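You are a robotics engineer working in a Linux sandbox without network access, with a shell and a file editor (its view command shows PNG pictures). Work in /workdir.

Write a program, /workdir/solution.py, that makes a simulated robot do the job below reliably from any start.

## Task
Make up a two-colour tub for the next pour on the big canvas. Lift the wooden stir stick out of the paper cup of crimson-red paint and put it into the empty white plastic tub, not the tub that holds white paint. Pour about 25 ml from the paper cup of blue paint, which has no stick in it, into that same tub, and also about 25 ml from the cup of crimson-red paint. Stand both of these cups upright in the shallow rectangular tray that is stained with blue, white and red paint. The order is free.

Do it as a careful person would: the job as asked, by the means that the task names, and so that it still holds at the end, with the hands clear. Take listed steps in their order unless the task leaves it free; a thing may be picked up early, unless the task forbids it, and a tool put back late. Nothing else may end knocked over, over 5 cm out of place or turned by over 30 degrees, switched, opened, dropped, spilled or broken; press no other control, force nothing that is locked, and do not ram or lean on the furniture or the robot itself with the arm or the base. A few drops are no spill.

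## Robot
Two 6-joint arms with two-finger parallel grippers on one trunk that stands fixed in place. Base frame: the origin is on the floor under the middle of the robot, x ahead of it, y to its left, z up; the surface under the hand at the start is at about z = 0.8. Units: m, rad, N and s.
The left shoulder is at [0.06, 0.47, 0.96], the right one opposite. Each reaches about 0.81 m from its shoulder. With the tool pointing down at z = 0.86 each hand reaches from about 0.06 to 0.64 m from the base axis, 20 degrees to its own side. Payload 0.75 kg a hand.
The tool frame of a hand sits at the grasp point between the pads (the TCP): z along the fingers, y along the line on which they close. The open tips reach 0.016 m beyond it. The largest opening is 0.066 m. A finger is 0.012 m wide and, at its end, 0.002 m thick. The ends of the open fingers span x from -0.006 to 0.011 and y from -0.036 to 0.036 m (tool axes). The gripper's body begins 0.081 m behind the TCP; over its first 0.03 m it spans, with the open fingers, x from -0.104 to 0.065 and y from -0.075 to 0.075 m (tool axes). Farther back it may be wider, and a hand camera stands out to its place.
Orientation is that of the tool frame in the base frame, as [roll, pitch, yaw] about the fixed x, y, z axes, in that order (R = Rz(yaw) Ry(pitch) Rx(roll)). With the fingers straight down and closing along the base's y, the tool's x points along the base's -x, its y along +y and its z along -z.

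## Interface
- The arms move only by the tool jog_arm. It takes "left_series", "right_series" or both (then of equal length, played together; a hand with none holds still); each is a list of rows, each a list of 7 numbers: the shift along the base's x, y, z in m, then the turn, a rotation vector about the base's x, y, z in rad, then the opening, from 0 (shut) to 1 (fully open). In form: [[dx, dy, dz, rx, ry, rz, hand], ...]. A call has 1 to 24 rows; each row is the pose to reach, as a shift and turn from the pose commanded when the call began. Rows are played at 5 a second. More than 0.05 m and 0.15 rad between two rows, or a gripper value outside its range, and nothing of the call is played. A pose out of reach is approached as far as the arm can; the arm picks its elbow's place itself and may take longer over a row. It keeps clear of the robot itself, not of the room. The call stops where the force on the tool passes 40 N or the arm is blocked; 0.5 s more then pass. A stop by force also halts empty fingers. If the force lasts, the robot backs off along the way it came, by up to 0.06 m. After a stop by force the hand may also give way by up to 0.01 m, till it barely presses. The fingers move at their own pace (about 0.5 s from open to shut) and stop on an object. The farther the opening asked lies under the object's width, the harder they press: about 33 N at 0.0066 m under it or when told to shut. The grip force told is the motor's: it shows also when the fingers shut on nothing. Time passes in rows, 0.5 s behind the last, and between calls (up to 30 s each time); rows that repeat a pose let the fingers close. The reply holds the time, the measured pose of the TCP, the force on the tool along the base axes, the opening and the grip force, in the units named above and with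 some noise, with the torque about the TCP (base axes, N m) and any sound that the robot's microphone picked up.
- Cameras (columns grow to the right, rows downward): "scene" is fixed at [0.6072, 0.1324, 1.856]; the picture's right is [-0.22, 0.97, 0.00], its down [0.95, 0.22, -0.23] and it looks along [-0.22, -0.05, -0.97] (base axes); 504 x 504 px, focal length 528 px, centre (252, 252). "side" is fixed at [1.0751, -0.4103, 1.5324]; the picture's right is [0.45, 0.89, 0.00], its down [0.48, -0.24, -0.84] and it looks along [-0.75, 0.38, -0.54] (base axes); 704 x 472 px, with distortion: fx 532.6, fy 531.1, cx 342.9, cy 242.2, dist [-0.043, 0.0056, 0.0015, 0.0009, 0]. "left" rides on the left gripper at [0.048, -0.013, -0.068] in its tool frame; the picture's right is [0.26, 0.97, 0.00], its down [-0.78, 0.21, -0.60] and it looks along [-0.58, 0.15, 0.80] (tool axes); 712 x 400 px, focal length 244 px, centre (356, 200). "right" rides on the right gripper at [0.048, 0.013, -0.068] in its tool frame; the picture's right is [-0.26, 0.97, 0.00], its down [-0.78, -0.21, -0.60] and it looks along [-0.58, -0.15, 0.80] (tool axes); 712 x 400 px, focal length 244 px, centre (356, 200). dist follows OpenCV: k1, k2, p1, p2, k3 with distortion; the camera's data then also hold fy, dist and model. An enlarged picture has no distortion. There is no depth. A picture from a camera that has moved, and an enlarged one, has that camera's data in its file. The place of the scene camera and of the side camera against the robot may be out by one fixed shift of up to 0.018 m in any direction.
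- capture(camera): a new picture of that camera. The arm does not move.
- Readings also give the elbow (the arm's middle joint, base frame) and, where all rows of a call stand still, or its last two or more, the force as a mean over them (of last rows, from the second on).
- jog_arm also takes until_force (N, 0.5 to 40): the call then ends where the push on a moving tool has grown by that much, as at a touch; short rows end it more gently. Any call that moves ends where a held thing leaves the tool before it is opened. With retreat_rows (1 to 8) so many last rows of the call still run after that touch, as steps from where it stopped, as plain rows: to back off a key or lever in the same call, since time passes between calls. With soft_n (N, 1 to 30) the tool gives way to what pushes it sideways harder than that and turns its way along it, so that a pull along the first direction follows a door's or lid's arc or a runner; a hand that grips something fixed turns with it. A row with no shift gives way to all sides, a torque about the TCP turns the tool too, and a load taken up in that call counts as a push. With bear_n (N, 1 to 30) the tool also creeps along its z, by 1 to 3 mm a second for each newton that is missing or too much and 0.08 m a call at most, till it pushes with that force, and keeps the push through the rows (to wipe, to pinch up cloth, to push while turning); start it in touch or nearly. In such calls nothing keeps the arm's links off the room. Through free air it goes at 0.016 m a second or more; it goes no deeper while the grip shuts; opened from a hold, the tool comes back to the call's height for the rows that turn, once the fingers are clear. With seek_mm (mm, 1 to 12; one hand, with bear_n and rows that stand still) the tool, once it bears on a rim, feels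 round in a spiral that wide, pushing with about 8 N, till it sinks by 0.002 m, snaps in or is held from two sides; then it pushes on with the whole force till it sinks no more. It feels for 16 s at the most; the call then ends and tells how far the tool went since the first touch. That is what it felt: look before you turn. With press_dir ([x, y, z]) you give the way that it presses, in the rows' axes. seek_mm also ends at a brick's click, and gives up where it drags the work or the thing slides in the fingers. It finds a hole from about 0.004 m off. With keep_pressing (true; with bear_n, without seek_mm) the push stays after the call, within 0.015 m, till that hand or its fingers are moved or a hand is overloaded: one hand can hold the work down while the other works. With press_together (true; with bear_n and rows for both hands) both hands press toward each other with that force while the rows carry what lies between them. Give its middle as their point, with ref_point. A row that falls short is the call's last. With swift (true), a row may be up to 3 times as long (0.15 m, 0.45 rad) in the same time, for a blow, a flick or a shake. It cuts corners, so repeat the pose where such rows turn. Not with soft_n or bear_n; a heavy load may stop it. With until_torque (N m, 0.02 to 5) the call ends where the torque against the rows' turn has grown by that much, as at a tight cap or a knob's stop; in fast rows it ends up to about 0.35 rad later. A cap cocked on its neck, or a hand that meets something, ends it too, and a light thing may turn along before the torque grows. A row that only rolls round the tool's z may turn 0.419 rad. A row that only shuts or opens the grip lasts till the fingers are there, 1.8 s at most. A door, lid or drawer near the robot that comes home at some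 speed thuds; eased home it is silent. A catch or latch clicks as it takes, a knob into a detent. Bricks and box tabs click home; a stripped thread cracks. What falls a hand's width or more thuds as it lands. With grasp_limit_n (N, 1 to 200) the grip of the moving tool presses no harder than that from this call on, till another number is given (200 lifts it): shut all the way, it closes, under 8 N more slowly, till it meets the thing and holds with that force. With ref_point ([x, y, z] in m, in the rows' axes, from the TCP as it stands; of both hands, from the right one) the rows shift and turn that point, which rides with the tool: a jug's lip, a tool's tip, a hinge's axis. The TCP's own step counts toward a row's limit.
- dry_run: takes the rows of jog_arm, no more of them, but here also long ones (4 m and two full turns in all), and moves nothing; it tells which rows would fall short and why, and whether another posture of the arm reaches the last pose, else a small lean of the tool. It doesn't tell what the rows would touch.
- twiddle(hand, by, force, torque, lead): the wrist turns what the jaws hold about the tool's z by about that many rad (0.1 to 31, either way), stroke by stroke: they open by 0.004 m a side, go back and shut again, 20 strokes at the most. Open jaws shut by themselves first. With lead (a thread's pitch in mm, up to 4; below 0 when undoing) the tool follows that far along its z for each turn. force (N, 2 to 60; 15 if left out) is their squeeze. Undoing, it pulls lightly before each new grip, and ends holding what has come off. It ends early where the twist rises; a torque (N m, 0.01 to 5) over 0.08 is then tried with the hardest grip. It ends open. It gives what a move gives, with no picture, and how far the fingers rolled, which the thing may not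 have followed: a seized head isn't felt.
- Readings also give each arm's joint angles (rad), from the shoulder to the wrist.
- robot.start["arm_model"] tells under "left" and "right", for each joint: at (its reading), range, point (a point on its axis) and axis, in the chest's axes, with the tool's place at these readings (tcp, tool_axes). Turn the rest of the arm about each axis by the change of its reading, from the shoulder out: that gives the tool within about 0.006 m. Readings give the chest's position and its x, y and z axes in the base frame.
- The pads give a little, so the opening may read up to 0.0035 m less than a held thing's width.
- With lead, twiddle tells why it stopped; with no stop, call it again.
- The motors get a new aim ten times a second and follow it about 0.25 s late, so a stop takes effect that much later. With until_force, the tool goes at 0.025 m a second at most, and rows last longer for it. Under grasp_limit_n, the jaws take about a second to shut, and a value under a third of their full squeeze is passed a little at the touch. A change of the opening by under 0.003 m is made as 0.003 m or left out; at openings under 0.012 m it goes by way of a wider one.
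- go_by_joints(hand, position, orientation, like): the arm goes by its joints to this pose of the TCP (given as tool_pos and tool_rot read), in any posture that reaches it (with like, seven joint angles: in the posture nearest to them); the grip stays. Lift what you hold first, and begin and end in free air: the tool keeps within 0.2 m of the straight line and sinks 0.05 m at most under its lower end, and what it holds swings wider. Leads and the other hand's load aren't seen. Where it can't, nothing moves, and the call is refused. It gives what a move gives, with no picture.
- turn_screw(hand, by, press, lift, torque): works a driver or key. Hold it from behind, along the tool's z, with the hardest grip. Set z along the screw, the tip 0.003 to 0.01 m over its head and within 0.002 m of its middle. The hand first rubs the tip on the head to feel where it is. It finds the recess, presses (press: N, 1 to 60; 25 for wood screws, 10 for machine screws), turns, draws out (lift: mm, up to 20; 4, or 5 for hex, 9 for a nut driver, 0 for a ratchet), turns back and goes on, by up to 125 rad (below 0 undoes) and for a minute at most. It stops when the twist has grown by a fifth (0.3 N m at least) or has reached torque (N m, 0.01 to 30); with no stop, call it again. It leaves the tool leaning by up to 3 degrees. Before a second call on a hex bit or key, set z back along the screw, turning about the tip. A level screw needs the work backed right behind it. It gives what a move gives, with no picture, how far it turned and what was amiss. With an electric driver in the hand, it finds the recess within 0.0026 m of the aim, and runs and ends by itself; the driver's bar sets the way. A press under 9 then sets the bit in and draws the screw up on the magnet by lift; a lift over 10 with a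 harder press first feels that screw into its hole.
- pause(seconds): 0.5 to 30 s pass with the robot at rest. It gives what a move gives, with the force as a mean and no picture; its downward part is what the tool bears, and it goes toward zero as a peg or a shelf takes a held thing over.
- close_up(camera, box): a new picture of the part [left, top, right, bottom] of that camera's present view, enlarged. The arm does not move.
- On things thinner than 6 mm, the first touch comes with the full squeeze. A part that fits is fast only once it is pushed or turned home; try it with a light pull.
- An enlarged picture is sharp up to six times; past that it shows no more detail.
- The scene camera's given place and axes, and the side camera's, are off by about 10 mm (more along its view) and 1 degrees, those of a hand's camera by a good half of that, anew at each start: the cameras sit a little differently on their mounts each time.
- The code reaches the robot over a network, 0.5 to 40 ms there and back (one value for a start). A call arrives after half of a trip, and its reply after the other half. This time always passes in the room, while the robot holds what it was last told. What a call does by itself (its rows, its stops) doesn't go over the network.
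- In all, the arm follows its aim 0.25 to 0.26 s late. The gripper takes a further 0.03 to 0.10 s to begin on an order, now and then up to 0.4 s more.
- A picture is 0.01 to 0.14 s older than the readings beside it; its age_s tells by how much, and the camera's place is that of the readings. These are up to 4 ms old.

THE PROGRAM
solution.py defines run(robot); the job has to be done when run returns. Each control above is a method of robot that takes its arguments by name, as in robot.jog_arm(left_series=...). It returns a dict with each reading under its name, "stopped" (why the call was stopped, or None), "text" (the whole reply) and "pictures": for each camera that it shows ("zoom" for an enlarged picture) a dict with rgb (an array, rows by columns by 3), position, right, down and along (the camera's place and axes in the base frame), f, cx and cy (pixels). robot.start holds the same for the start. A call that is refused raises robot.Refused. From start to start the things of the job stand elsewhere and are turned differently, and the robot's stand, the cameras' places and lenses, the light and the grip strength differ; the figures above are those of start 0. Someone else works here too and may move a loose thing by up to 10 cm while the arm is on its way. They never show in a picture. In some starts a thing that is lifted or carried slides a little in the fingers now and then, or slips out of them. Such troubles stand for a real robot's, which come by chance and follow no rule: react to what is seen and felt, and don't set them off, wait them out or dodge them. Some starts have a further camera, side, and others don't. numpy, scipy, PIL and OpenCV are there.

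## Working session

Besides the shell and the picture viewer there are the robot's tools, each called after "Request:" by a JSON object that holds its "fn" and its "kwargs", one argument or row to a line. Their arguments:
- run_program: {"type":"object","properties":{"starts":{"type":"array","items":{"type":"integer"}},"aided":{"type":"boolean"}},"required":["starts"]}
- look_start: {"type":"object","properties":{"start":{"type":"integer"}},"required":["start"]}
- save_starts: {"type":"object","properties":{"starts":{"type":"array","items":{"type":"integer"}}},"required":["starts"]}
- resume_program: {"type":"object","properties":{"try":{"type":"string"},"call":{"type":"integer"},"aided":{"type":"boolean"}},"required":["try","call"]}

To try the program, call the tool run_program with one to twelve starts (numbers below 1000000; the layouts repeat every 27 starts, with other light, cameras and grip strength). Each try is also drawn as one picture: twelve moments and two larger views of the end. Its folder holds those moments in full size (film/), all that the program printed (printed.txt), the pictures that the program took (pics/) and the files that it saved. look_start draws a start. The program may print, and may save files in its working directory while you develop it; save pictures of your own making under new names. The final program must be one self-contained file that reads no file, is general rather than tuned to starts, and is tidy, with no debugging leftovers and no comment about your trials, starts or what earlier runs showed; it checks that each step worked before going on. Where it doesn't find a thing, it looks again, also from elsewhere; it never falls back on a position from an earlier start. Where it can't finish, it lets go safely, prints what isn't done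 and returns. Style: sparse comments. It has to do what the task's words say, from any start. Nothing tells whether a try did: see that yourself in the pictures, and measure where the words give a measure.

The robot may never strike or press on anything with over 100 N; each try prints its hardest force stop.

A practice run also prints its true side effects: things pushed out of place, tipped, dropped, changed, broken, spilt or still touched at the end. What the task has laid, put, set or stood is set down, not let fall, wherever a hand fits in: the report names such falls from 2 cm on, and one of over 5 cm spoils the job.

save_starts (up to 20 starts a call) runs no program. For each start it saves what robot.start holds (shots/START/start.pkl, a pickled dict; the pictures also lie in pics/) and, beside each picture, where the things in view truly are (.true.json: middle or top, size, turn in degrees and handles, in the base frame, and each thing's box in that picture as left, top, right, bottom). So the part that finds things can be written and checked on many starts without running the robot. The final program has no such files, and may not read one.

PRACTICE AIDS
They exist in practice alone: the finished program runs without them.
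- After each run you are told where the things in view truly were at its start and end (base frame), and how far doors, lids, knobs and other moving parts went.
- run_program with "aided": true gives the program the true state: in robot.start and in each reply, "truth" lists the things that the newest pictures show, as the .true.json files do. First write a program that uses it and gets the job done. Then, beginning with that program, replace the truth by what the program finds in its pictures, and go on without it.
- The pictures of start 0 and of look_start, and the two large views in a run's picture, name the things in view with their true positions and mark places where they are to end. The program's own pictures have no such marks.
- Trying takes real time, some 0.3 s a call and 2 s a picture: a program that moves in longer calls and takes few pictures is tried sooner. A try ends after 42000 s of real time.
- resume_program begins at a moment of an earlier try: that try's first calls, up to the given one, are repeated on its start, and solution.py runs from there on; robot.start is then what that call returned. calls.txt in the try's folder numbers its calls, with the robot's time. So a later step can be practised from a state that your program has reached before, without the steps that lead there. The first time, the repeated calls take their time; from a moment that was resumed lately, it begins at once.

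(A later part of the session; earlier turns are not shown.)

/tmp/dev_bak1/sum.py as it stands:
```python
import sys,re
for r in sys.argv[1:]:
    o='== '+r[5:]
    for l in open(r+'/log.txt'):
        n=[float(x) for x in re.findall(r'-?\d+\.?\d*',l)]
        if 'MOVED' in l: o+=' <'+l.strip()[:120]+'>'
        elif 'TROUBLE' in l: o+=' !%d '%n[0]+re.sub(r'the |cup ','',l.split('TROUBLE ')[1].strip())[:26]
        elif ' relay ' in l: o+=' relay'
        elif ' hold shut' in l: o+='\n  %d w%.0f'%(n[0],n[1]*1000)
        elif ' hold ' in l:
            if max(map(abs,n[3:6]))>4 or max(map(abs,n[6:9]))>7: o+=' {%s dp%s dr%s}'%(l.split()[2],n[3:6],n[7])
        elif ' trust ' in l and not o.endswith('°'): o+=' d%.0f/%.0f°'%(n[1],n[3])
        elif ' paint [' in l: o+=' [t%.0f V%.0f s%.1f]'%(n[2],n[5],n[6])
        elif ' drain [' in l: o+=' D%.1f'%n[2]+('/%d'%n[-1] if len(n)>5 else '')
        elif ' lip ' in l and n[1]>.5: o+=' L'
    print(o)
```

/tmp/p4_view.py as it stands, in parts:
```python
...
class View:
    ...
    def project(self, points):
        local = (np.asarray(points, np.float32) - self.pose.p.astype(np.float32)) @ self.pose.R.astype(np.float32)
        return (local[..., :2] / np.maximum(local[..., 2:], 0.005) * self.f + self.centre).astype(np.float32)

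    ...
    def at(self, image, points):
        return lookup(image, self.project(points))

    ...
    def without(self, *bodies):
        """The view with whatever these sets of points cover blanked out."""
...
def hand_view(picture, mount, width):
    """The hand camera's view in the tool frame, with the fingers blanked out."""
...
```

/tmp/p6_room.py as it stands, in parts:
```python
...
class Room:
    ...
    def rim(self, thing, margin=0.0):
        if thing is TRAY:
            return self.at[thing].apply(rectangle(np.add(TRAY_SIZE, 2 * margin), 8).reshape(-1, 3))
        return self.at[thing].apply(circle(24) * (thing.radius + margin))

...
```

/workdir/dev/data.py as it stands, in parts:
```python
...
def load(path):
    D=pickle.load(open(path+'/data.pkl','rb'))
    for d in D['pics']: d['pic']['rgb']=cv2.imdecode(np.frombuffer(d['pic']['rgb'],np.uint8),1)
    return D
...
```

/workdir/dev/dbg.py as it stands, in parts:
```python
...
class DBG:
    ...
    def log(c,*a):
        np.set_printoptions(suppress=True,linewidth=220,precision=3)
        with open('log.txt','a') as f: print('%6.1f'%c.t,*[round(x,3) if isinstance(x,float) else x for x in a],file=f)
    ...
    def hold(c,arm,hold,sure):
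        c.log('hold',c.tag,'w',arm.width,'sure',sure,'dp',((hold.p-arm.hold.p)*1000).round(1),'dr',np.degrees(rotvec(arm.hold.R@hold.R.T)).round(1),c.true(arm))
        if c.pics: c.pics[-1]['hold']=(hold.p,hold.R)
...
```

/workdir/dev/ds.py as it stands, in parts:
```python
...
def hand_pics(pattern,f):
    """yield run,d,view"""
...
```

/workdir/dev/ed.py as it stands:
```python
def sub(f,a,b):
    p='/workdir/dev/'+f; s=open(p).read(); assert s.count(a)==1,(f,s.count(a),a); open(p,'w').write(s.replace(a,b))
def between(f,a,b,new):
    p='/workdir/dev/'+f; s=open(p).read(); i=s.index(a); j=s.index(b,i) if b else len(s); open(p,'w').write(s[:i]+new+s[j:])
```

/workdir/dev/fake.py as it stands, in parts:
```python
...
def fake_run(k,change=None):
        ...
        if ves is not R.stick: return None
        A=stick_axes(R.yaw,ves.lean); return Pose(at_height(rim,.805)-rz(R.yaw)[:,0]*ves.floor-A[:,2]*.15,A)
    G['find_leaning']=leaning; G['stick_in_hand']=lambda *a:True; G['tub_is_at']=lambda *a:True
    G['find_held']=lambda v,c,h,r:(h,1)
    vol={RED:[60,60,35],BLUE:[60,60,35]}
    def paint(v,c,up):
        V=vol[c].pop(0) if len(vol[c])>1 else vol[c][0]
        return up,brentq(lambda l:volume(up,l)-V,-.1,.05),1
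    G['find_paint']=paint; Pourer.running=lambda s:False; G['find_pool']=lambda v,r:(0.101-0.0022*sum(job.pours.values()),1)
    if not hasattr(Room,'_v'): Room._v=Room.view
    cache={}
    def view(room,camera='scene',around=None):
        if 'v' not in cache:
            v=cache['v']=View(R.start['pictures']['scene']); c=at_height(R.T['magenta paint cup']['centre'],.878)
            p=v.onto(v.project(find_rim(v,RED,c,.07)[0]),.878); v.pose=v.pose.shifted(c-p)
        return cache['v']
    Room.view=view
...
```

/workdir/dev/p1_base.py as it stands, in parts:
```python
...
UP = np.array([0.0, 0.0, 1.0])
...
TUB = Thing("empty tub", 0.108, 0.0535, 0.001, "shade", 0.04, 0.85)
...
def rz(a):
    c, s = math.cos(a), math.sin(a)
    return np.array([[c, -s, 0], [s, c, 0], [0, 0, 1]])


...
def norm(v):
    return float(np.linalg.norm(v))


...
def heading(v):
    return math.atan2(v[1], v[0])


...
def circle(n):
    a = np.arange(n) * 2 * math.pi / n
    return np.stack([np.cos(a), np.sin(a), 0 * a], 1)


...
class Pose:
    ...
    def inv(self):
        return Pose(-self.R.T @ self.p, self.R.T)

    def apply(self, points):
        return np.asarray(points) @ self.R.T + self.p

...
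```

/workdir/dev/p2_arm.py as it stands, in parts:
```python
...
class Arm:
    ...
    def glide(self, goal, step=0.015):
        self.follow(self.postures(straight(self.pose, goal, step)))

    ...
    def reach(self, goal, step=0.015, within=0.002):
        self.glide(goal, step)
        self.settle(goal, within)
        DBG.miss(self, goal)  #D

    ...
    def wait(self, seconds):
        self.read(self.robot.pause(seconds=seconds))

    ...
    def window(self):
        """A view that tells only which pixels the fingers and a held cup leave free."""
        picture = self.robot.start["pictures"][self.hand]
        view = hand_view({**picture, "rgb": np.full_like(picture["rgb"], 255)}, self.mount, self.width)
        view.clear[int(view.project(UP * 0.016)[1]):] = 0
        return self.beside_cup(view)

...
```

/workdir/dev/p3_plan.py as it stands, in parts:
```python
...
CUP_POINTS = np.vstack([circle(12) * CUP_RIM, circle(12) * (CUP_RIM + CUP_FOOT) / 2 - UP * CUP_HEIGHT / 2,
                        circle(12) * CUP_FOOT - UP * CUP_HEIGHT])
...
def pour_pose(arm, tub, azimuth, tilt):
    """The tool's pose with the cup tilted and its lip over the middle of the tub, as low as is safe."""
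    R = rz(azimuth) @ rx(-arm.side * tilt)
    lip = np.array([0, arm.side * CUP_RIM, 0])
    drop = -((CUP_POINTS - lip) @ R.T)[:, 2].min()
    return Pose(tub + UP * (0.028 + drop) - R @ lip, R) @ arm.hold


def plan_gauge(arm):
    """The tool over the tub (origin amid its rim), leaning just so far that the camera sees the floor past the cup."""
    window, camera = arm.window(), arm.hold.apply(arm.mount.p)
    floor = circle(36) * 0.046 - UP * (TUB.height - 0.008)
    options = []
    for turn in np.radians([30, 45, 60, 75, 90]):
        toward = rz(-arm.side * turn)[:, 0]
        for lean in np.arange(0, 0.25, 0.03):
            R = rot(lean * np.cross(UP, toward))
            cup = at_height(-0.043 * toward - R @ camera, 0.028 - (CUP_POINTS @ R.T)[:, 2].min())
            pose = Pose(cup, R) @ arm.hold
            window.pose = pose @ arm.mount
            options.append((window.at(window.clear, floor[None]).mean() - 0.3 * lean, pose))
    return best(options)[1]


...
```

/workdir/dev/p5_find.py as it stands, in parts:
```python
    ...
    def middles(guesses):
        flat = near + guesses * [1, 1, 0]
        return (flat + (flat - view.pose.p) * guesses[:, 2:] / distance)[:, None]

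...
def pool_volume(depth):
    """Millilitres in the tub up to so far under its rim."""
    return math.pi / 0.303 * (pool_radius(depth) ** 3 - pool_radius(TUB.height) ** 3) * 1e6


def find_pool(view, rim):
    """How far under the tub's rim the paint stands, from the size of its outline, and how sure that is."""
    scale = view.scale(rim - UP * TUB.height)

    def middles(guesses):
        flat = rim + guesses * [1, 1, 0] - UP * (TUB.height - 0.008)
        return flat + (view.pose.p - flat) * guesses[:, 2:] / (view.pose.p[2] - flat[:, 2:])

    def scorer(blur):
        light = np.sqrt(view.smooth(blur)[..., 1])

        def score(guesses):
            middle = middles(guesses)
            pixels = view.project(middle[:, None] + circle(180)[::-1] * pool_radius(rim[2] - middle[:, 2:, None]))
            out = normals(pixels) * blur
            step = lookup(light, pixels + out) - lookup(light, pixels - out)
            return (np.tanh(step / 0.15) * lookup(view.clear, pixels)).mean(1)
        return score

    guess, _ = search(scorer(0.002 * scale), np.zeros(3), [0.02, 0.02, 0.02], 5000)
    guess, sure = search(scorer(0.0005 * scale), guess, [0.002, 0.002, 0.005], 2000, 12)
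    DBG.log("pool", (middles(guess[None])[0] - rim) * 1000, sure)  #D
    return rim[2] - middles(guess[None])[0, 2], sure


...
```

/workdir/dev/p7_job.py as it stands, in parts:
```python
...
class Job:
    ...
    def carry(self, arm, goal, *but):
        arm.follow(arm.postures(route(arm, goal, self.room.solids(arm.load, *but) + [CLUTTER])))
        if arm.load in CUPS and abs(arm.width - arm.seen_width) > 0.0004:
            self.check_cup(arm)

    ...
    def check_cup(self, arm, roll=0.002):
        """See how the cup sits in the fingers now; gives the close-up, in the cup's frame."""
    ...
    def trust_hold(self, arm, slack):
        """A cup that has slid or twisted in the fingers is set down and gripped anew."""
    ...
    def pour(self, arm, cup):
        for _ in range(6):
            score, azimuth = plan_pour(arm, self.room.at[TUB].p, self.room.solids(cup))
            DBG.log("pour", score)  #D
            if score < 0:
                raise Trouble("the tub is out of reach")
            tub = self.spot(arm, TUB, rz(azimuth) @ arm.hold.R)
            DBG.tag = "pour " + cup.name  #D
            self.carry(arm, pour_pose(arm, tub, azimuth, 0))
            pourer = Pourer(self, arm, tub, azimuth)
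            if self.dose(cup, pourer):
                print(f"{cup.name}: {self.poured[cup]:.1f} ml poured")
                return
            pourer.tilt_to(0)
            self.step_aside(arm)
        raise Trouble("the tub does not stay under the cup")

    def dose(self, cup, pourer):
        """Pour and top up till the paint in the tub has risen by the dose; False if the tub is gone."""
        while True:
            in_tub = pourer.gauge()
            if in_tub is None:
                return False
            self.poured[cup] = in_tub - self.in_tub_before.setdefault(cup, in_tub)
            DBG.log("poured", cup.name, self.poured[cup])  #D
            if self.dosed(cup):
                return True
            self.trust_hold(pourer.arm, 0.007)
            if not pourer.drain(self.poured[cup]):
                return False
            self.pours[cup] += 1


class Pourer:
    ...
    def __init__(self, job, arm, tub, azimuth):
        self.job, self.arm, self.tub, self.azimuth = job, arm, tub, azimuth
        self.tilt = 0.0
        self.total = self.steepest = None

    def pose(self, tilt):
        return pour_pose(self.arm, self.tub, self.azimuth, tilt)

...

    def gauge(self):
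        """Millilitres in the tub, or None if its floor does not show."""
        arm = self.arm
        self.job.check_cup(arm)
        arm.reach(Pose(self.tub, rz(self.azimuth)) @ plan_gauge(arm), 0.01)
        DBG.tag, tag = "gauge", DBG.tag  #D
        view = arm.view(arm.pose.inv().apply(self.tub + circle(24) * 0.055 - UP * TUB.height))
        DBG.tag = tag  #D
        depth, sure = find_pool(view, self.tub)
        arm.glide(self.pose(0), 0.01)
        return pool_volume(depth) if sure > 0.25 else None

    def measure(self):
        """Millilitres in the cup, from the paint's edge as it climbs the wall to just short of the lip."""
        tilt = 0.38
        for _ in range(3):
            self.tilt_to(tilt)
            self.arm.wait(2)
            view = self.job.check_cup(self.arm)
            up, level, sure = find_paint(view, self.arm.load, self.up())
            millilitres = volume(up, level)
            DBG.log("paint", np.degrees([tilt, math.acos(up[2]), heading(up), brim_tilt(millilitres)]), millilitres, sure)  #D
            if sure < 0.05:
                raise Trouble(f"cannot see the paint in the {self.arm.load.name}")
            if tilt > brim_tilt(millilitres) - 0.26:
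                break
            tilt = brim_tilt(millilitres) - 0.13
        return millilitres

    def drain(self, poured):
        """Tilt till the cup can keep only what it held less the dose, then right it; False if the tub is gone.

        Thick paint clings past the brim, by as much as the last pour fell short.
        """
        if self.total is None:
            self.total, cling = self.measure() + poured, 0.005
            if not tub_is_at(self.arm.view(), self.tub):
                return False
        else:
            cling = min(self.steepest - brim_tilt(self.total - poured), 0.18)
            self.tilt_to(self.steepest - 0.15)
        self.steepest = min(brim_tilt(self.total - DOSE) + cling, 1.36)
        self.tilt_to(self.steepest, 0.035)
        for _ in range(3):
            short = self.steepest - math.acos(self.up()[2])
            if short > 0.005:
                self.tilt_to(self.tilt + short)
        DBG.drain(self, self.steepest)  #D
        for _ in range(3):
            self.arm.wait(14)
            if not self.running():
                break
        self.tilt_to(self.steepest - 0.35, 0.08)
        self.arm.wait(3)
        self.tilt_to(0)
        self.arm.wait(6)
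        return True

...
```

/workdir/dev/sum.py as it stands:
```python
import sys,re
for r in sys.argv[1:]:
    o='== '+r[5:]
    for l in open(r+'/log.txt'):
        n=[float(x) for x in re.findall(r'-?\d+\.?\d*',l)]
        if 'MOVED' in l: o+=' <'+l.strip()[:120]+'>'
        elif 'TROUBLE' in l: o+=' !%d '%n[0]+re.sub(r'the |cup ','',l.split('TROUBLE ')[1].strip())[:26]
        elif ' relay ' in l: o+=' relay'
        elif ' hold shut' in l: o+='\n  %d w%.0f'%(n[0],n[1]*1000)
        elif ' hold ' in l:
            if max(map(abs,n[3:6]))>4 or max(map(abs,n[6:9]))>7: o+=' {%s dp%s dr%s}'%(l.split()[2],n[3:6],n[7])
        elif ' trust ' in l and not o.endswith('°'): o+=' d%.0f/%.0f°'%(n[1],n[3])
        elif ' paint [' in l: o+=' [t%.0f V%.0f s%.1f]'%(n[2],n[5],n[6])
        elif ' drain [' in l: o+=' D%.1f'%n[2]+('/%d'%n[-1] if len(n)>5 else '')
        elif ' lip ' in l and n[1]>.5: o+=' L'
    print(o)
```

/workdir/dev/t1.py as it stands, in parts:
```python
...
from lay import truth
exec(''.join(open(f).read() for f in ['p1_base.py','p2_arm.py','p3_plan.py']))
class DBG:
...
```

View /workdir/dev/m1.png

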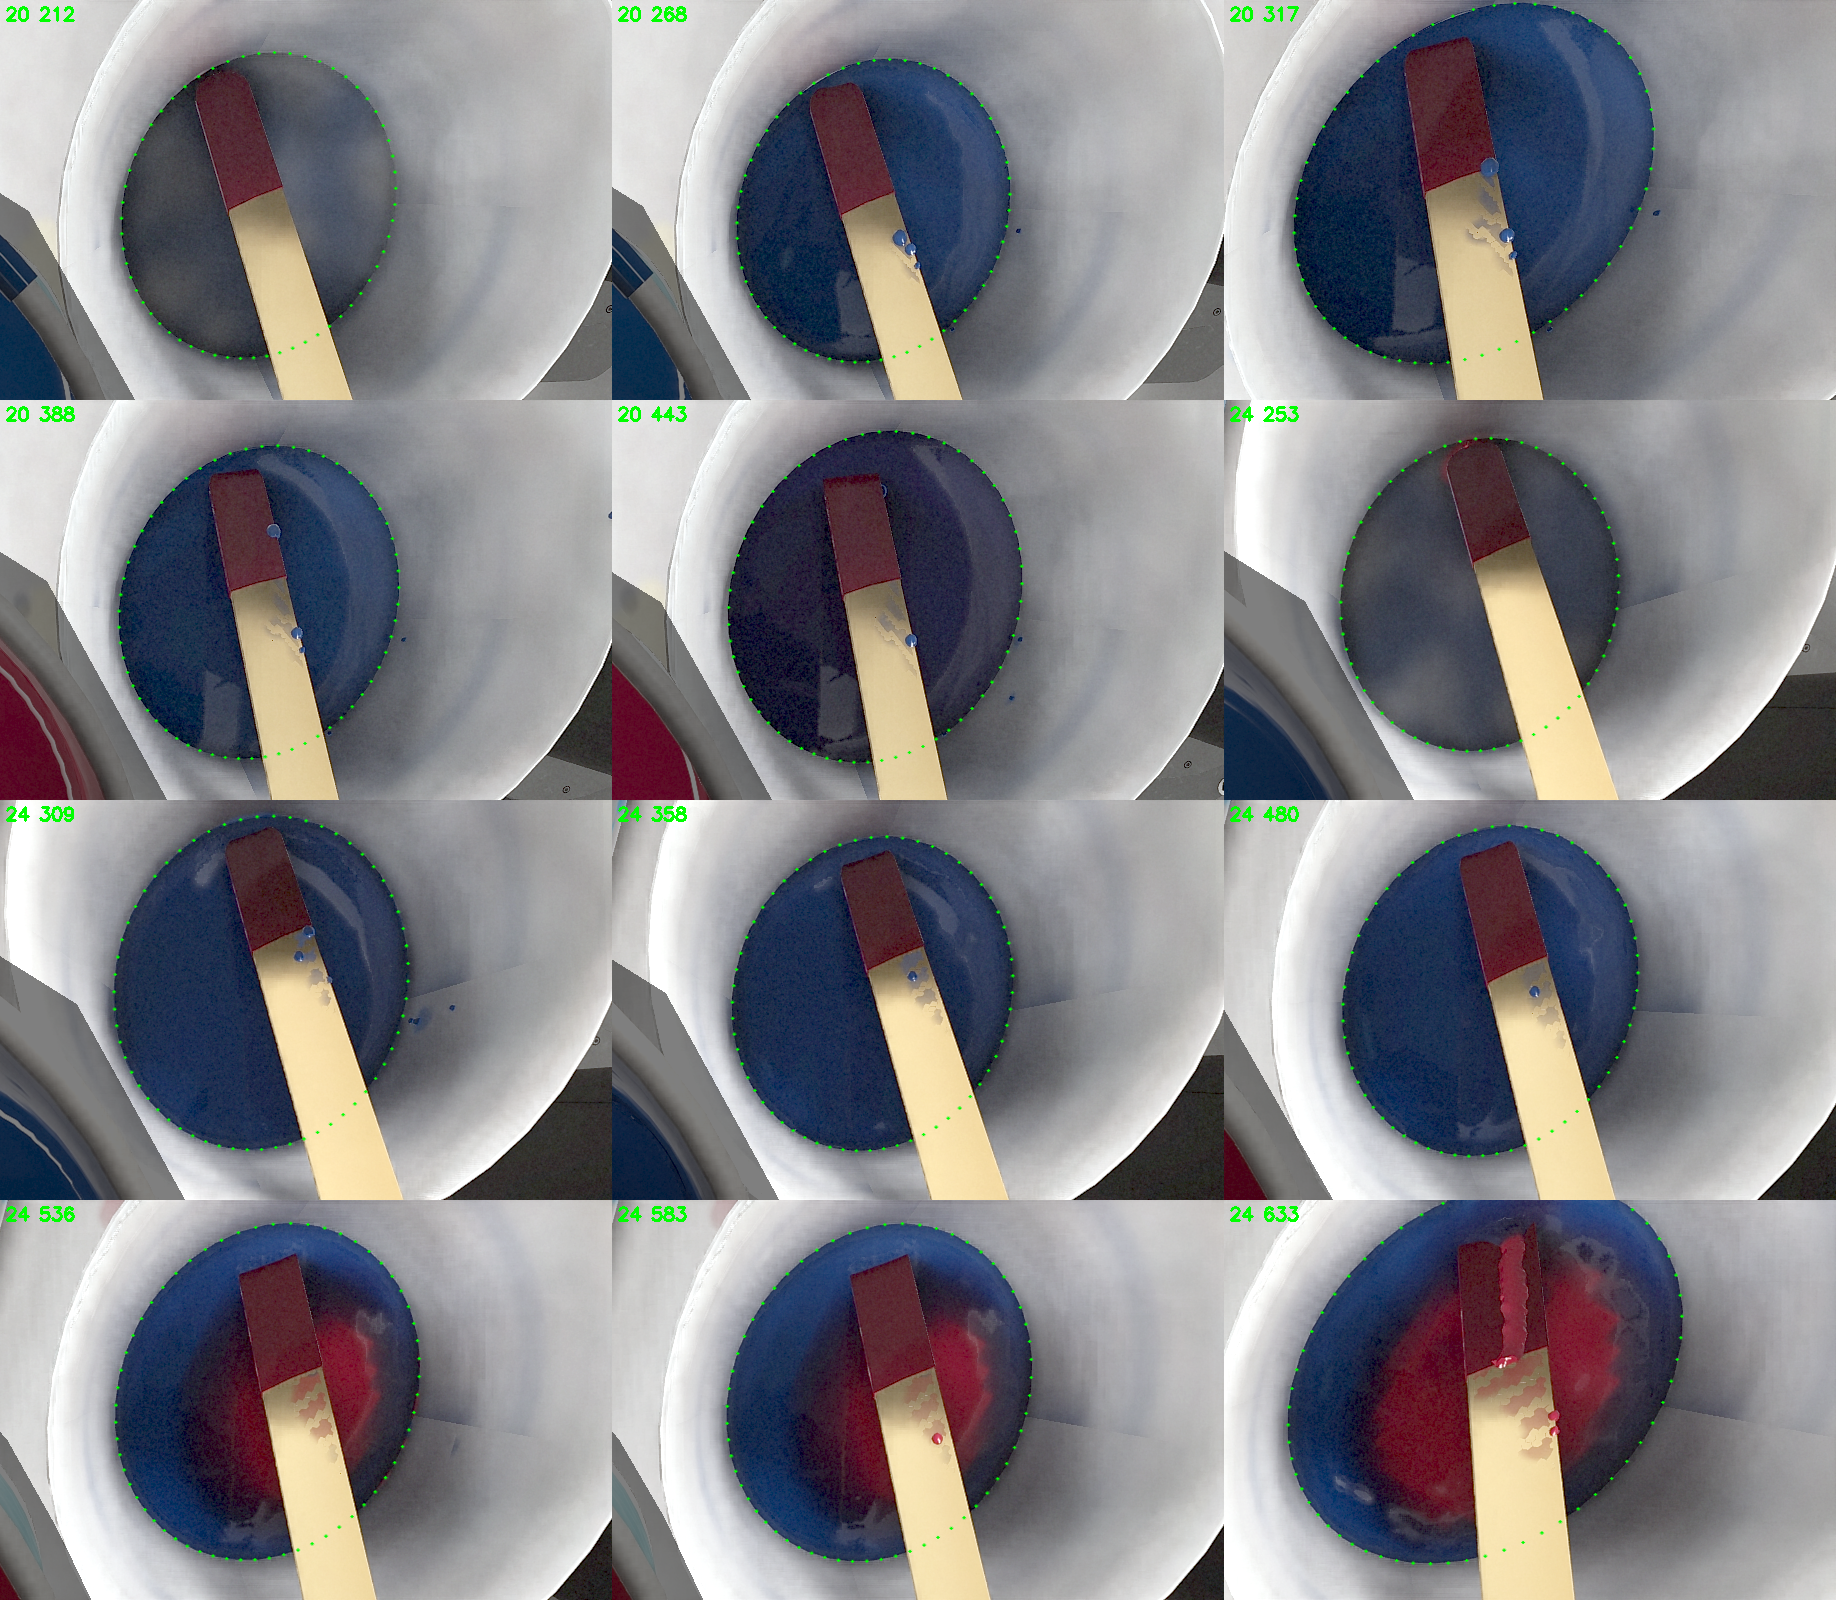

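```bash
cd /workdir/dev; cat > a.py <<'E'
from ed import *
sub('p3_plan.py','floor = circle(36) * 0.046 - UP','floor = circle(36) * 0.053 - UP')
sub('p3_plan.py','.mean() - 0.3 * lean, pose))','.mean() - 0.3 * lean - 0.02 * abs(turn - 0.8), pose))')
sub('p3_plan.py','options.append((window.at(window.clear, floor[None]).mean() - 0.3 * lean - 0.02 * abs(turn - 0.8), pose))','''seen = window.at(window.clear, floor[None]).mean()
            options.append((seen - 0.3 * lean - 0.02 * abs(turn - 0.8), pose))''')
sub('p5_find.py','''"""How far under the tub's rim the paint stands, from the size of its outline, and how sure that is."""''','''"""How far under the tub's rim its paint or floor lies, by the outline's size; None if it is not there."""''')
sub('p5_find.py','''    DBG.log("pool", (middles(guess[None])[0] - rim) * 1000, sure)  #D
    return rim[2] - middles(guess[None])[0, 2], sure
''','''    offset = middles(guess[None])[0] - rim
    DBG.log("pool", offset * 1000, sure)  #D
    return -offset[2] if sure > 0.3 and norm(offset[:2]) < 0.014 else None
''')
sub('p7_job.py','''        self.tilt = 0.0
        self.total = self.steepest = None
''','''        self.gauging = Pose(tub, rz(azimuth)) @ plan_gauge(arm)
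        self.tilt = 0.0
        self.total = self.steepest = None
''')
between('p7_job.py','    def gauge(self):','    def measure(self):','''    def gauge(self):
        """Millilitres in the tub, always seen from the same pose; None if the tub is gone."""
        arm = self.arm
        arm.reach(self.gauging, 0.01)
        arm.wait(1)
        DBG.tag, tag = "gauge", DBG.tag  #D
        view = arm.view(arm.pose.inv().apply(self.tub + circle(24) * 0.055 - UP * TUB.height))
        DBG.tag = tag  #D
        depth = find_pool(view, self.tub)
        arm.glide(self.pose(0), 0.01)
        return depth and pool_volume(depth)

''')
sub('p7_job.py','''            self.carry(arm, pour_pose(arm, tub, azimuth, 0))
''','''            self.carry(arm, pour_pose(arm, tub, azimuth, 0))
            self.check_cup(arm)
''')
sub('p7_job.py','''        while True:
            in_tub = pourer.gauge()
''','''        while True:
            self.trust_hold(pourer.arm, 0.007)
            in_tub = pourer.gauge()
''')
sub('p7_job.py','''            self.trust_hold(pourer.arm, 0.007)
            if not pourer.drain(self.poured[cup]):
                return False
            self.pours[cup] += 1
''','''            if not pourer.drain(self.poured[cup]):
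                return False
            self.pours[cup] += 1
            self.check_cup(pourer.arm)
''')
sub('p7_job.py','self.measure() + poured, 0.005','self.measure() + poured, 0.012')
sub('fake.py',"(0.101-0.0022*sum(job.pours.values()),1)","0.101-0.0022*sum(job.pours.values())")
E
python a.py; cat > a.py <<'E'
from ds import *
class A: side=1
for r,d,v in hand_pics('../runs/026_* ../runs/027_*',lambda t:t=='gauge'):
    if d['zoom']:
        st=load(r)['start']; a=A(); a.hold=Pose(*d['hold0']); a.mount=d['mount']
        w=hand_view({**st['pictures']['left'],'rgb':np.full_like(d['pic']['rgb'],255)},a.mount,d['width']); w.clear[int(w.project(UP * 0.016)[1]):] = 0
        w=w.without(a.hold.inv().apply(CUP_POINTS*[1.08,1.08,1])); a.window=lambda:w
        P=plan_gauge(a)
        w.pose=P@a.mount
        ring=-UP*.095+circle(90)*.043
        print(r[-2:],'%.0f %.0f %.2f %d'%(np.degrees(math.acos((P@a.hold.inv()).R[2,2])),np.degrees(heading(-w.pose.p)),w.at(w.clear,ring[None]).mean(),w.project(ring)[:,1].min()),end=' | ')
E
python a.py; cd ..;  bash dev/fk.sh "range(1,27,5)" 200; bash dev/build.sh dev
```

```text
17 7 -45 1.00 27 | 17 7 -45 1.00 31 | 17 7 -45 1.00 31 | 17 12 -45 1.00 44 | 17 12 -45 1.00 43 | 17 12 -45 1.00 43 | 18 5 -45 1.00 14 | 18 3 -45 1.00 18 | 18 3 -45 1.00 18 | 18 3 -75 1.00 26 | 18 2 -75 1.00 16 | 18 2 -75 1.00 16 | 18 2 -75 1.00 17 | 18 2 -75 1.00 17 | 20 5 -45 1.00 25 | 20 7 -45 1.00 17 | 20 7 -45 1.00 17 | 20 10 -45 1.00 39 | 20 10 -45 1.00 34 | 20 10 -45 1.00 34 | 20 14 -45 1.00 46 | 20 14 -45 1.00 46 | 20 12 -45 1.00 25 | 20 12 -45 1.00 25 | 20 0 -90 1.00 13 | 1 t388 cpu10 0.006 (0.013, 'blue stir stick/shut') sg 0.67 |B 0.27|relay right 0.65 68.64|B 0.27|relay right 0.65 68.64|st 0.99|B 0.61|pour 0.67|st 0.85|R 0.38|pour 1.00|st 0.97|Done.
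6 t390 cpu7 0.006 (0.099, 'blue stir stick/near') sg 0.67 |B -1.00|relay right 0.59 68.64|B -1.00|relay right 0.59 68.64|st 0.53|B 0.42|pour 0.69|st 0.96|R 0.38|pour 1.00|st 0.98|Done.
11 t355 cpu7 0.008 (0.056, 'airbrush/spot empty tub') sg 0.85 |B 0.61|pour 0.83|st 0.98|R 0.53|pour 1.00|st 0.94|Done.
16 t349 cpu6 0.008 (0.052, 'airbrush/spot empty tub') sg 0.85 |B 1.00|pour 0.79|st 0.81|R 0.53|pour 1.00|st 0.93|Done.
21 t389 cpu12 0.006 (0.013, 'blue stir stick/shut') sg 0.67 |B -1.00|relay right 0.65 68.64|B -1.00|relay right 0.65 68.64|st 0.98|B 0.76|pour 0.67|st 0.87|R 0.38|pour 1.00|st 0.97|Done.
26 t391 cpu6 0.005 (0.099, 'blue stir stick/stick over') sg 0.67 |B -1.00|relay right 0.41 49.39|B -1.00|relay right 0.41 49.39|st 0.36|B 0.82|pour 0.72|st 0.82|R 0.38|pour 1.00|st 0.99|Done.
1851 solution.pyTraceback (most recent call last):
  File "/workdir/dev/a.py", line 11, in <module>
    print(r[-2:],'%.0f %.0f %.2f %d'%(np.degrees(math.acos((P@a.hold.inv()).R[2,2])),np.degrees(heading(-w.pose.p)),w.at(w.clear,ring[None]).mean(),w.project(ring)[:,1].min()),end=' | ')
                                                 ~~~~~~~~~^^^^^^^^^^^^^^^^^^^^^^^^^
ValueError: math domain error
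```

Request:
{"fn": "run_program", "kwargs": {
  "starts": [113,134,127,160,111,149]
}}

```text
start 113: the program ran to its end; ended at 759 s after 302 calls; force stops 0; side effects: none; picture: runs/028_start113/film.png
truly, at the start (base frame, m): magenta stir stick middle [0.675, 0.188, 0.867], turned 148.0 degrees; used mixing tub middle [0.349, 0.062, 0.854], turned 168.0 degrees; blue paint cup middle [0.536, -0.097, 0.839], turned -114.0 degrees; drip tray middle [0.52, 0.1, 0.811], turned 90.0 degrees; magenta paint cup middle [0.693, 0.177, 0.839], turned 90.0 degrees; blue stir stick middle [0.39, -0.2, 0.801], turned 90.0 degrees; airbrush trigger middle [0.512, 0.265, 0.811], slid to -0.0 (shut 0.0, open 0.003); airbrush middle [0.522, 0.292, 0.808], turned 179.0 degrees
truly, at the end (base frame, m): magenta stir stick middle [0.343, 0.068, 0.861], turned 122.0 degrees; used mixing tub middle [0.349, 0.062, 0.854], turned 168.0 degrees; blue paint cup middle [0.542, 0.068, 0.843], turned -116.0 degrees; drip tray middle [0.523, 0.102, 0.811], turned 90.0 degrees; magenta paint cup middle [0.515, 0.149, 0.843], turned 63.0 degrees; white stir stick middle [0.427, -0.491, 0.861], turned 109.0 degrees; white paint tub middle [0.43, -0.5, 0.854], turned 90.0 degrees; white paint bottle cap middle [0.368, -0.92, 0.951], turned 130.0 degrees
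truly, parts that move: airbrush trigger slides from 0 (shut) to 3 (open) mm: -0 at the start, -0 to -0 on the way, -0 at the end
blue cup: 23.7 ml poured
there is no room to set the blue cup down
crimson cup: 21.7 ml poured
Done.

start 134: the program ran to its end; ended at 190 s after 75 calls; force stops 0; side effects: none; picture: runs/028_start134/film.png
truly, at the start (base frame, m): magenta stir stick middle [0.675, 0.238, 0.867], turned 148.0 degrees; used mixing tub middle [0.357, 0.042, 0.854], turned -86.0 degrees; blue paint cup middle [0.539, -0.113, 0.839], turned -7.0 degrees; drip tray middle [0.516, 0.109, 0.811], turned 82.0 degrees; magenta paint cup middle [0.693, 0.227, 0.839], turned 90.0 degrees; blue stir stick middle [0.39, -0.15, 0.801], turned 90.0 degrees
truly, at the end (base frame, m): magenta stir stick middle [0.354, 0.05, 0.862], turned 118.0 degrees; used mixing tub middle [0.357, 0.042, 0.854], turned -86.0 degrees; blue paint cup middle [0.539, -0.113, 0.839], turned -7.0 degrees; drip tray middle [0.516, 0.109, 0.811], turned 82.0 degrees; magenta paint cup middle [0.694, 0.227, 0.839], turned 92.0 degrees; white stir stick middle [0.427, -0.441, 0.861], turned 109.0 degrees; white paint tub middle [0.43, -0.45, 0.854], turned 90.0 degrees; white paint bottle cap middle [0.368, -0.87, 0.951], turned 130.0 degrees; white paint bottle middle [0.368, -0.87, 0.878], turned 130.0 degrees
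truly, parts that move: airbrush trigger slides from 0 (shut) to 3 (open) mm: -0 at the start, -0 to -0 on the way, -0 at the end
the blue cup is out of reach
the blue cup is out of reach
the blue cup is out of reach
the blue cup is out of reach
the blue cup is out of reach
the blue cup is out of reach
the blue cup is out of reach
the blue cup is out of reach
the blue cup is out of reach
the blue cup is out of reach
the blue cup is out of reach
the blue cup is out of reach
the blue cup is out of reach
the blue cup is out of reach
Not done: pouring from the blue cup; pouring from the crimson cup; standing the blue cup in the tray; standing the crimson cup in the tray

start 127: the program ran to its end; ended at 620 s after 252 calls; force stops 0; side effects: none; picture: runs/028_start127/film.png
truly, at the start (base frame, m): magenta stir stick middle [0.675, 0.238, 0.867], turned 148.0 degrees; used mixing tub middle [0.361, 0.096, 0.854], turned 28.0 degrees; blue paint cup middle [0.527, -0.111, 0.839], turned 149.0 degrees; drip tray middle [0.52, 0.15, 0.811], turned 90.0 degrees; magenta paint cup middle [0.693, 0.227, 0.839], turned 90.0 degrees; blue stir stick middle [0.39, -0.15, 0.801], turned 90.0 degrees
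truly, at the end (base frame, m): magenta stir stick middle [0.357, 0.104, 0.861], turned 122.0 degrees; used mixing tub middle [0.361, 0.096, 0.854], turned 28.0 degrees; blue paint cup middle [0.537, 0.105, 0.843], turned 131.0 degrees; drip tray middle [0.52, 0.15, 0.811], turned 90.0 degrees; magenta paint cup middle [0.515, 0.191, 0.843], turned 80.0 degrees; white stir stick middle [0.427, -0.441, 0.861], turned 109.0 degrees; white paint tub middle [0.43, -0.45, 0.854], turned 90.0 degrees; white paint bottle cap middle [0.368, -0.87, 0.951], turned 130.0 degrees
truly, parts that move: airbrush trigger slides from 0 (shut) to 3 (open) mm: -0 at the start, -0 to -0 on the way, -0 at the end
blue cup: 24.3 ml poured
crimson cup: 24.5 ml poured
Done.

start 160: the program ran to its end; ended at 658 s after 275 calls; force stops 0; side effects: none; picture: runs/028_start160/film.png
truly, at the start (base frame, m): magenta stir stick middle [0.675, 0.238, 0.867], turned 148.0 degrees; used mixing tub middle [0.369, 0.076, 0.854], turned 4.0 degrees; blue paint cup middle [0.465, -0.067, 0.839], turned -4.0 degrees; drip tray middle [0.52, 0.15, 0.811], turned 90.0 degrees; magenta paint cup middle [0.693, 0.227, 0.839], turned 90.0 degrees; blue stir stick middle [0.39, -0.15, 0.801], turned 90.0 degrees
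truly, at the end (base frame, m): magenta stir stick middle [0.36, 0.08, 0.861], turned 135.0 degrees; used mixing tub middle [0.369, 0.076, 0.854], turned 4.0 degrees; blue paint cup middle [0.543, 0.102, 0.843], turned 1.0 degrees; drip tray middle [0.523, 0.148, 0.811], turned 90.0 degrees; magenta paint cup middle [0.523, 0.195, 0.843], turned 83.0 degrees; white paint tub middle [0.43, -0.45, 0.854], turned 90.0 degrees; white paint bottle cap middle [0.368, -0.87, 0.951], turned 130.0 degrees
truly, parts that move: airbrush trigger slides from 0 (shut) to 3 (open) mm: -0 at the start, -0 to -0 on the way, -0 at the end
blue cup: 22.0 ml poured
crimson cup: 26.0 ml poured
Done.

start 111: the program ran to its end; ended at 583 s after 238 calls; force stops 0; side effects: none; picture: runs/028_start111/film.png
truly, at the start (base frame, m): magenta stir stick middle [0.675, 0.238, 0.867], turned 148.0 degrees; used mixing tub middle [0.341, 0.05, 0.854], turned -179.0 degrees; blue paint cup middle [0.516, -0.021, 0.839], turned 10.0 degrees; drip tray middle [0.52, 0.15, 0.811], turned 90.0 degrees; magenta paint cup middle [0.693, 0.227, 0.839], turned 90.0 degrees; white stir stick middle [0.427, -0.441, 0.861], turned 109.0 degrees; white paint tub middle [0.43, -0.45, 0.854], turned 90.0 degrees
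truly, at the end (base frame, m): magenta stir stick middle [0.34, 0.06, 0.861], turned 120.0 degrees; used mixing tub middle [0.341, 0.05, 0.854], turned -179.0 degrees; blue paint cup middle [0.544, 0.108, 0.843], turned 54.0 degrees; drip tray middle [0.525, 0.147, 0.811], turned 90.0 degrees; magenta paint cup middle [0.527, 0.199, 0.843], turned 85.0 degrees; white stir stick middle [0.427, -0.441, 0.861], turned 109.0 degrees; white paint tub middle [0.43, -0.45, 0.854], turned 90.0 degrees; white paint bottle cap middle [0.368, -0.87, 0.951], turned 130.0 degrees; white paint bottle middle [0.368, -0.87, 0.878], turned 130.0 degrees
truly, parts that move: airbrush trigger slides from 0 (shut) to 3 (open) mm: -0 at the start, -0 to -0 on the way, -0 at the end
blue cup: 24.0 ml poured
crimson cup: 26.5 ml poured
Done.

start 149: the program ran to its end; ended at 681 s after 248 calls; force stops 0; side effects: none; picture: runs/028_start149/film.png
truly, at the start (base frame, m): magenta stir stick middle [0.675, 0.288, 0.867], turned 148.0 degrees; used mixing tub middle [0.339, 0.324, 0.854], turned -74.0 degrees; blue paint cup middle [0.492, -0.034, 0.839], turned 100.0 degrees; drip tray middle [0.472, 0.146, 0.811], turned -179.0 degrees; magenta paint cup middle [0.693, 0.277, 0.839], turned 90.0 degrees; white stir stick middle [0.427, -0.391, 0.861], turned 109.0 degrees; white paint tub middle [0.43, -0.4, 0.854], turned 90.0 degrees; airbrush trigger middle [0.512, 0.365, 0.811], slid to -0.0 (shut 0.0, open 0.003); airbrush middle [0.522, 0.392, 0.808], turned 179.0 degrees; white paint bottle cap middle [0.368, -0.82, 0.951], turned 130.0 degrees
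truly, at the end (base frame, m): magenta stir stick middle [0.331, 0.328, 0.861], turned 152.0 degrees; used mixing tub middle [0.339, 0.324, 0.854], turned -74.0 degrees; blue paint cup middle [0.522, 0.133, 0.843], turned 105.0 degrees; drip tray middle [0.477, 0.142, 0.811], turned -179.0 degrees; magenta paint cup middle [0.44, 0.146, 0.843], turned 32.0 degrees; white paint bottle cap middle [0.368, -0.82, 0.951], turned 130.0 degrees; white stir stick middle [0.427, -0.391, 0.861], turned 109.0 degrees; white paint tub middle [0.43, -0.4, 0.854], turned 90.0 degrees; white paint bottle middle [0.368, -0.82, 0.878], turned 130.0 degrees; turquoise paint bottle cap middle [0.38, -0.902, 0.951], turned 116.0 degrees; airbrush middle [0.522, 0.392, 0.808], turned 179.0 degrees; airbrush trigger middle [0.512, 0.365, 0.811], slid to -0.0 (shut 0.0, open 0.003)
truly, parts that move: airbrush trigger slides from 0 (shut) to 3 (open) mm: -0 at the start, -0 to -0 on the way, -0 at the end
blue cup: 26.6 ml poured
crimson cup: 29.4 ml poured
Done.
```

```bash
cd /workdir; python dev/sum.py runs/028_* | cut -c1-400; grep -v FORCE runs/028_start134/log.txt | sed -n 1,200p | grep -n "calib\|survey\|serve\|relay\|TROU" | head -20; grep -n -B14 -A6 "TROUBLE" runs/028_start113/log.txt | cut -c1-160; grep -h "calibrated" runs/028_*/log.txt | cut -c1-220
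```

```text
== 028_start111 relay
  134 w6 d15/3°
  180 w4 d33/7° [t22 V72 s0.4] [t45 V67 s0.5] D62.4 d32/0° D65.2 d32/3°
  367 w6 d24/2° [t22 V73 s0.2] [t45 V69 s0.3] D62.1 d27/2° D63.3 d27/3° D64.4 d27/4°
== 028_start113 relay relay
  163 w6 d17/3° {stand dp[-4.9, 1.4, 4.2] dr-9.9} relay
  218 w5 d15/4° relay
  262 w5 d12/2°
  312 w5 d31/3° [t22 V68 s0.4] [t46 V64 s0.4] D63.4 d34/3° D65.3 d35/2° D67.0 d35/4° !507 there is no room to set bl relay
  550 w5 d15/2°
  597 w5 d29/0° [t22 V103 s0.4] [t36 V101 s0.3] D52.3 d29/9° D54.0 d28/13°
== 028_start127 relay relay
  167 w6 d28/4°
  220 w6 d31/3° [t22 V72 s0.4] [t45 V69 s0.4] D62.3 d34/0° D64.4 d36/1° relay
  411 w6 d17/2°
  456 w3 d30/7° [t22 V76 s0.5] [t44 V74 s0.5] D60.1 d31/2° D61.9 d31/2°
== 028_start134 !107 blue is out of reach !107 blue is out of reach !107 blue is out of reach !107 blue is out of reach !107 blue is out of reach !107 blue is out of reach !107 blue is out of reach !107 blue is out of reach !107 blue is out of reach !107 blue is out of reach !107 blue is out of reach !107 blue is out of reach !107 blue is out of reach !107 blue is out of reach
== 028_start149
  118 w6 d26/2° [t21 V59 s0.2] [t49 V53 s0.4] D67.1 d28/2° D68.7 d29/5° D70.5 d29/5°
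  359 w5 d29/3° [t22 V73 s0.4] [t45 V71 s0.4] D61.4 d33/3° D63.2 d33/2° D65.4 d35/4° D66.5 d34/2° D67.9 d35/5°
== 028_start160 relay relay
  156 w5 d30/3° relay
  205 w5 d30/2°
  250 w3 d27/6° [t22 V71 s0.5] [t45 V67 s0.5] D62.4 d27/4° D65.9 d27/4° relay
  439 w4 d17/5°
  486 w5 d32/6° [t22 V70 s0.2] [t46 V64 s0.4] D63.4 d33/1° D66.2 d32/1°
7:  11.9 survey empty tub [0.377 0.067] crimson cup [0.714 0.248] blue cup [ 0.561 -0.087] tray [0.538 0.132]
17:  33.8 calibrated [-1.   0.   0.   2.5 -0.8  2.7] [0.023 0.022] [[3, -1, -2], [0, 7, 6], [-2, -2, 2], [1, 3, 3], [2, 1, -3], [-2, 0, 1], [2, 3, 3], [0, 0, -2], [-3, 1, 0]]
22:  39.6 survey empty tub [0.378 0.066] crimson cup [0.714 0.248] blue cup [ 0.561 -0.087] tray [0.538 0.132]
41: 107.6 survey empty tub [0.378 0.066] crimson cup [0.716 0.248] blue cup [ 0.561 -0.087] tray [0.538 0.132]
44: 107.6 serve blue cup -1.002
45: 107.6 TROUBLE the blue cup is out of reach
50: 107.6 survey empty tub [0.378 0.066] crimson cup [0.716 0.248] blue cup [ 0.561 -0.087] tray [0.538 0.132]
53: 107.6 serve blue cup -1.002
54: 107.6 TROUBLE the blue cup is out of reach
59: 107.6 survey empty tub [0.378 0.066] crimson cup [0.716 0.248] blue cup [ 0.561 -0.087] tray [0.538 0.133]
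62: 107.6 serve blue cup -1.002
63: 107.6 TROUBLE the blue cup is out of reach
68: 107.6 survey empty tub [0.378 0.066] crimson cup [0.716 0.248] blue cup [ 0.561 -0.087] tray [0.538 0.132]
71: 107.6 serve blue cup -1.002
72: 107.6 TROUBLE the blue cup is out of reach
77: 107.6 survey empty tub [0.378 0.066] crimson cup [0.716 0.248] blue cup [ 0.561 -0.087] tray [0.538 0.132]
80: 107.6 serve blue cup -1.002
81: 107.6 TROUBLE the blue cup is out of reach
86: 107.6 survey empty tub [0.378 0.066] crimson cup [0.716 0.248] blue cup [ 0.561 -0.087] tray [0.538 0.133]
89: 107.6 serve blue cup -1.002
148- 437.6 hold pour blue cup w 0.005 sure 0.957 dp [-0.4 -0.  -1.1] dr [-0.1  0.8  0. ] 
149- 437.6 trust 34.672 -4.079 2.148
150- 444.1 pool [  1.819   1.51  -97.268] 0.687
151- 448.8 poured blue cup 20.367
152- 458.0 drain [ 66.673  66.99  -89.931] 
153- 472.5 lip 0.0
154- 489.6 hold pour blue cup w 0.005 sure 0.943 dp [-0.4  0.3 -0.2] dr [-0.1 -1.7  0. ] 
155- 489.6 trust 35.062 -4.468 3.857
156- 497.2 pool [  2.199   1.318 -96.693] 0.716
157- 501.9 poured blue cup 23.66
158- 507.4 FORCE [-22.   9. -14.] spot tray [ 0.44  0.44  0.83 -0.05  1.62  2.85]
159- 507.4 hold spot tray w 0.004 sure 0.961 dp [-0.9 -0.5  1.4] dr [-0.1 -3.6  0. ] 
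160- 507.4 find tray [0.518 0.121 0.823] 0.79 True
161- 507.4 stand [0.531 0.075 0.881] -1.002
162: 507.4 TROUBLE there is no room to set the blue cup down
163- 514.0 FORCE [-22.  17.  -3.] stand [0.69 0.85 0.81 0.08 1.31 2.05]
164- 519.6 FORCE [ 20. -16.  -1.] stand [0.7  0.88 0.7  0.09 1.4  2.04]
165- 522.4 FORCE [ 19. -16.   3.] stand [0.7  0.61 0.84 0.08 1.52 2.05]
166- 527.3 find empty tub [0.343 0.081 0.931] 0.84 True
167- 527.3 find crimson cup [0.688 0.192 0.88 ] 0.94 True
168- 527.3 find blue cup [0.536 0.083 0.895] 0.94 True
  40.7 calibrated [-1.  -0.2 -0.2  2.  -1.3  1.5] [0.024 0.005] [[2, -2, 0], [0, 4, 6], [-4, 2, 1], [-1, -2, -1], [-1, 1, 6], [1, -1, -1]]
  34.0 calibrated [-0.2 -0.1 -0.1  1.6  0.3  1.4] [-0.004  0.021] [[0, 0, -3], [0, 3, 5], [-1, -1, 1], [-1, -3, 1], [0, 3, -3], [0, -1, 0], [1, 1, 0], [2, 1, 2]]
 132.5 calibrated [ 0.   0.   0.1 -0.6  0.2  0.9] [-0.011  0.012] [[-1, 2, -2], [1, -1, 0], [-1, 3, -3], [-1, 0, 2], [0, 0, 2], [0, 2, -2], [1, 0, 1]]
  36.3 calibrated [-0.  -0.1 -0.1  2.2 -0.   2.5] [0.016 0.013] [[0, 0, -1], [-1, 5, 6], [-2, 0, 0], [1, -2, 3], [1, 4, -4], [1, -1, 0], [2, 1, -2], [-1, 1, -1]]
 140.6 calibrated [-0.  -0.  -0.1 -1.6 -1.5 -1.3] [0.004 0.002] [[-2, 2, 1], [-2, -3, 2], [1, 0, -1], [1, 1, 0], [2, 0, -1]]
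  33.8 calibrated [-1.   0.   0.   2.5 -0.8  2.7] [0.023 0.022] [[3, -1, -2], [0, 7, 6], [-2, -2, 2], [1, 3, 3], [2, 1, -3], [-2, 0, 1], [2, 3, 3], [0, 0, -2], [-3, 1, 0]]
  30.4 calibrated [-0.5 -0.1 -0.   2.3  1.3  1.8] [0.002 0.023] [[1, 7, -2], [-1, -2, -1], [1, 0, 2], [2, 5, -3], [-1, -2, 0], [1, 4, -3], [-2, -3, 2]]
  33.9 calibrated [-0.8 -0.2 -0.2  3.3 -1.3  2.1] [ 0.011 -0.007] [[2, 1, 1], [0, 2, 7], [0, -2, 1], [-1, 1, 2], [1, 2, -1], [-1, 2, -2], [-2, 2, 1]]
 129.5 calibrated [-0.3 -0.3 -0.4  2.9 -1.5 -1.4] [ 0.011 -0.026] [[2, -1, 1], [0, 1, 1], [0, 0, 2], [-3, 0, 2], [-1, -2, 2], [1, -2, 2], [-1, 0, 2]]
```

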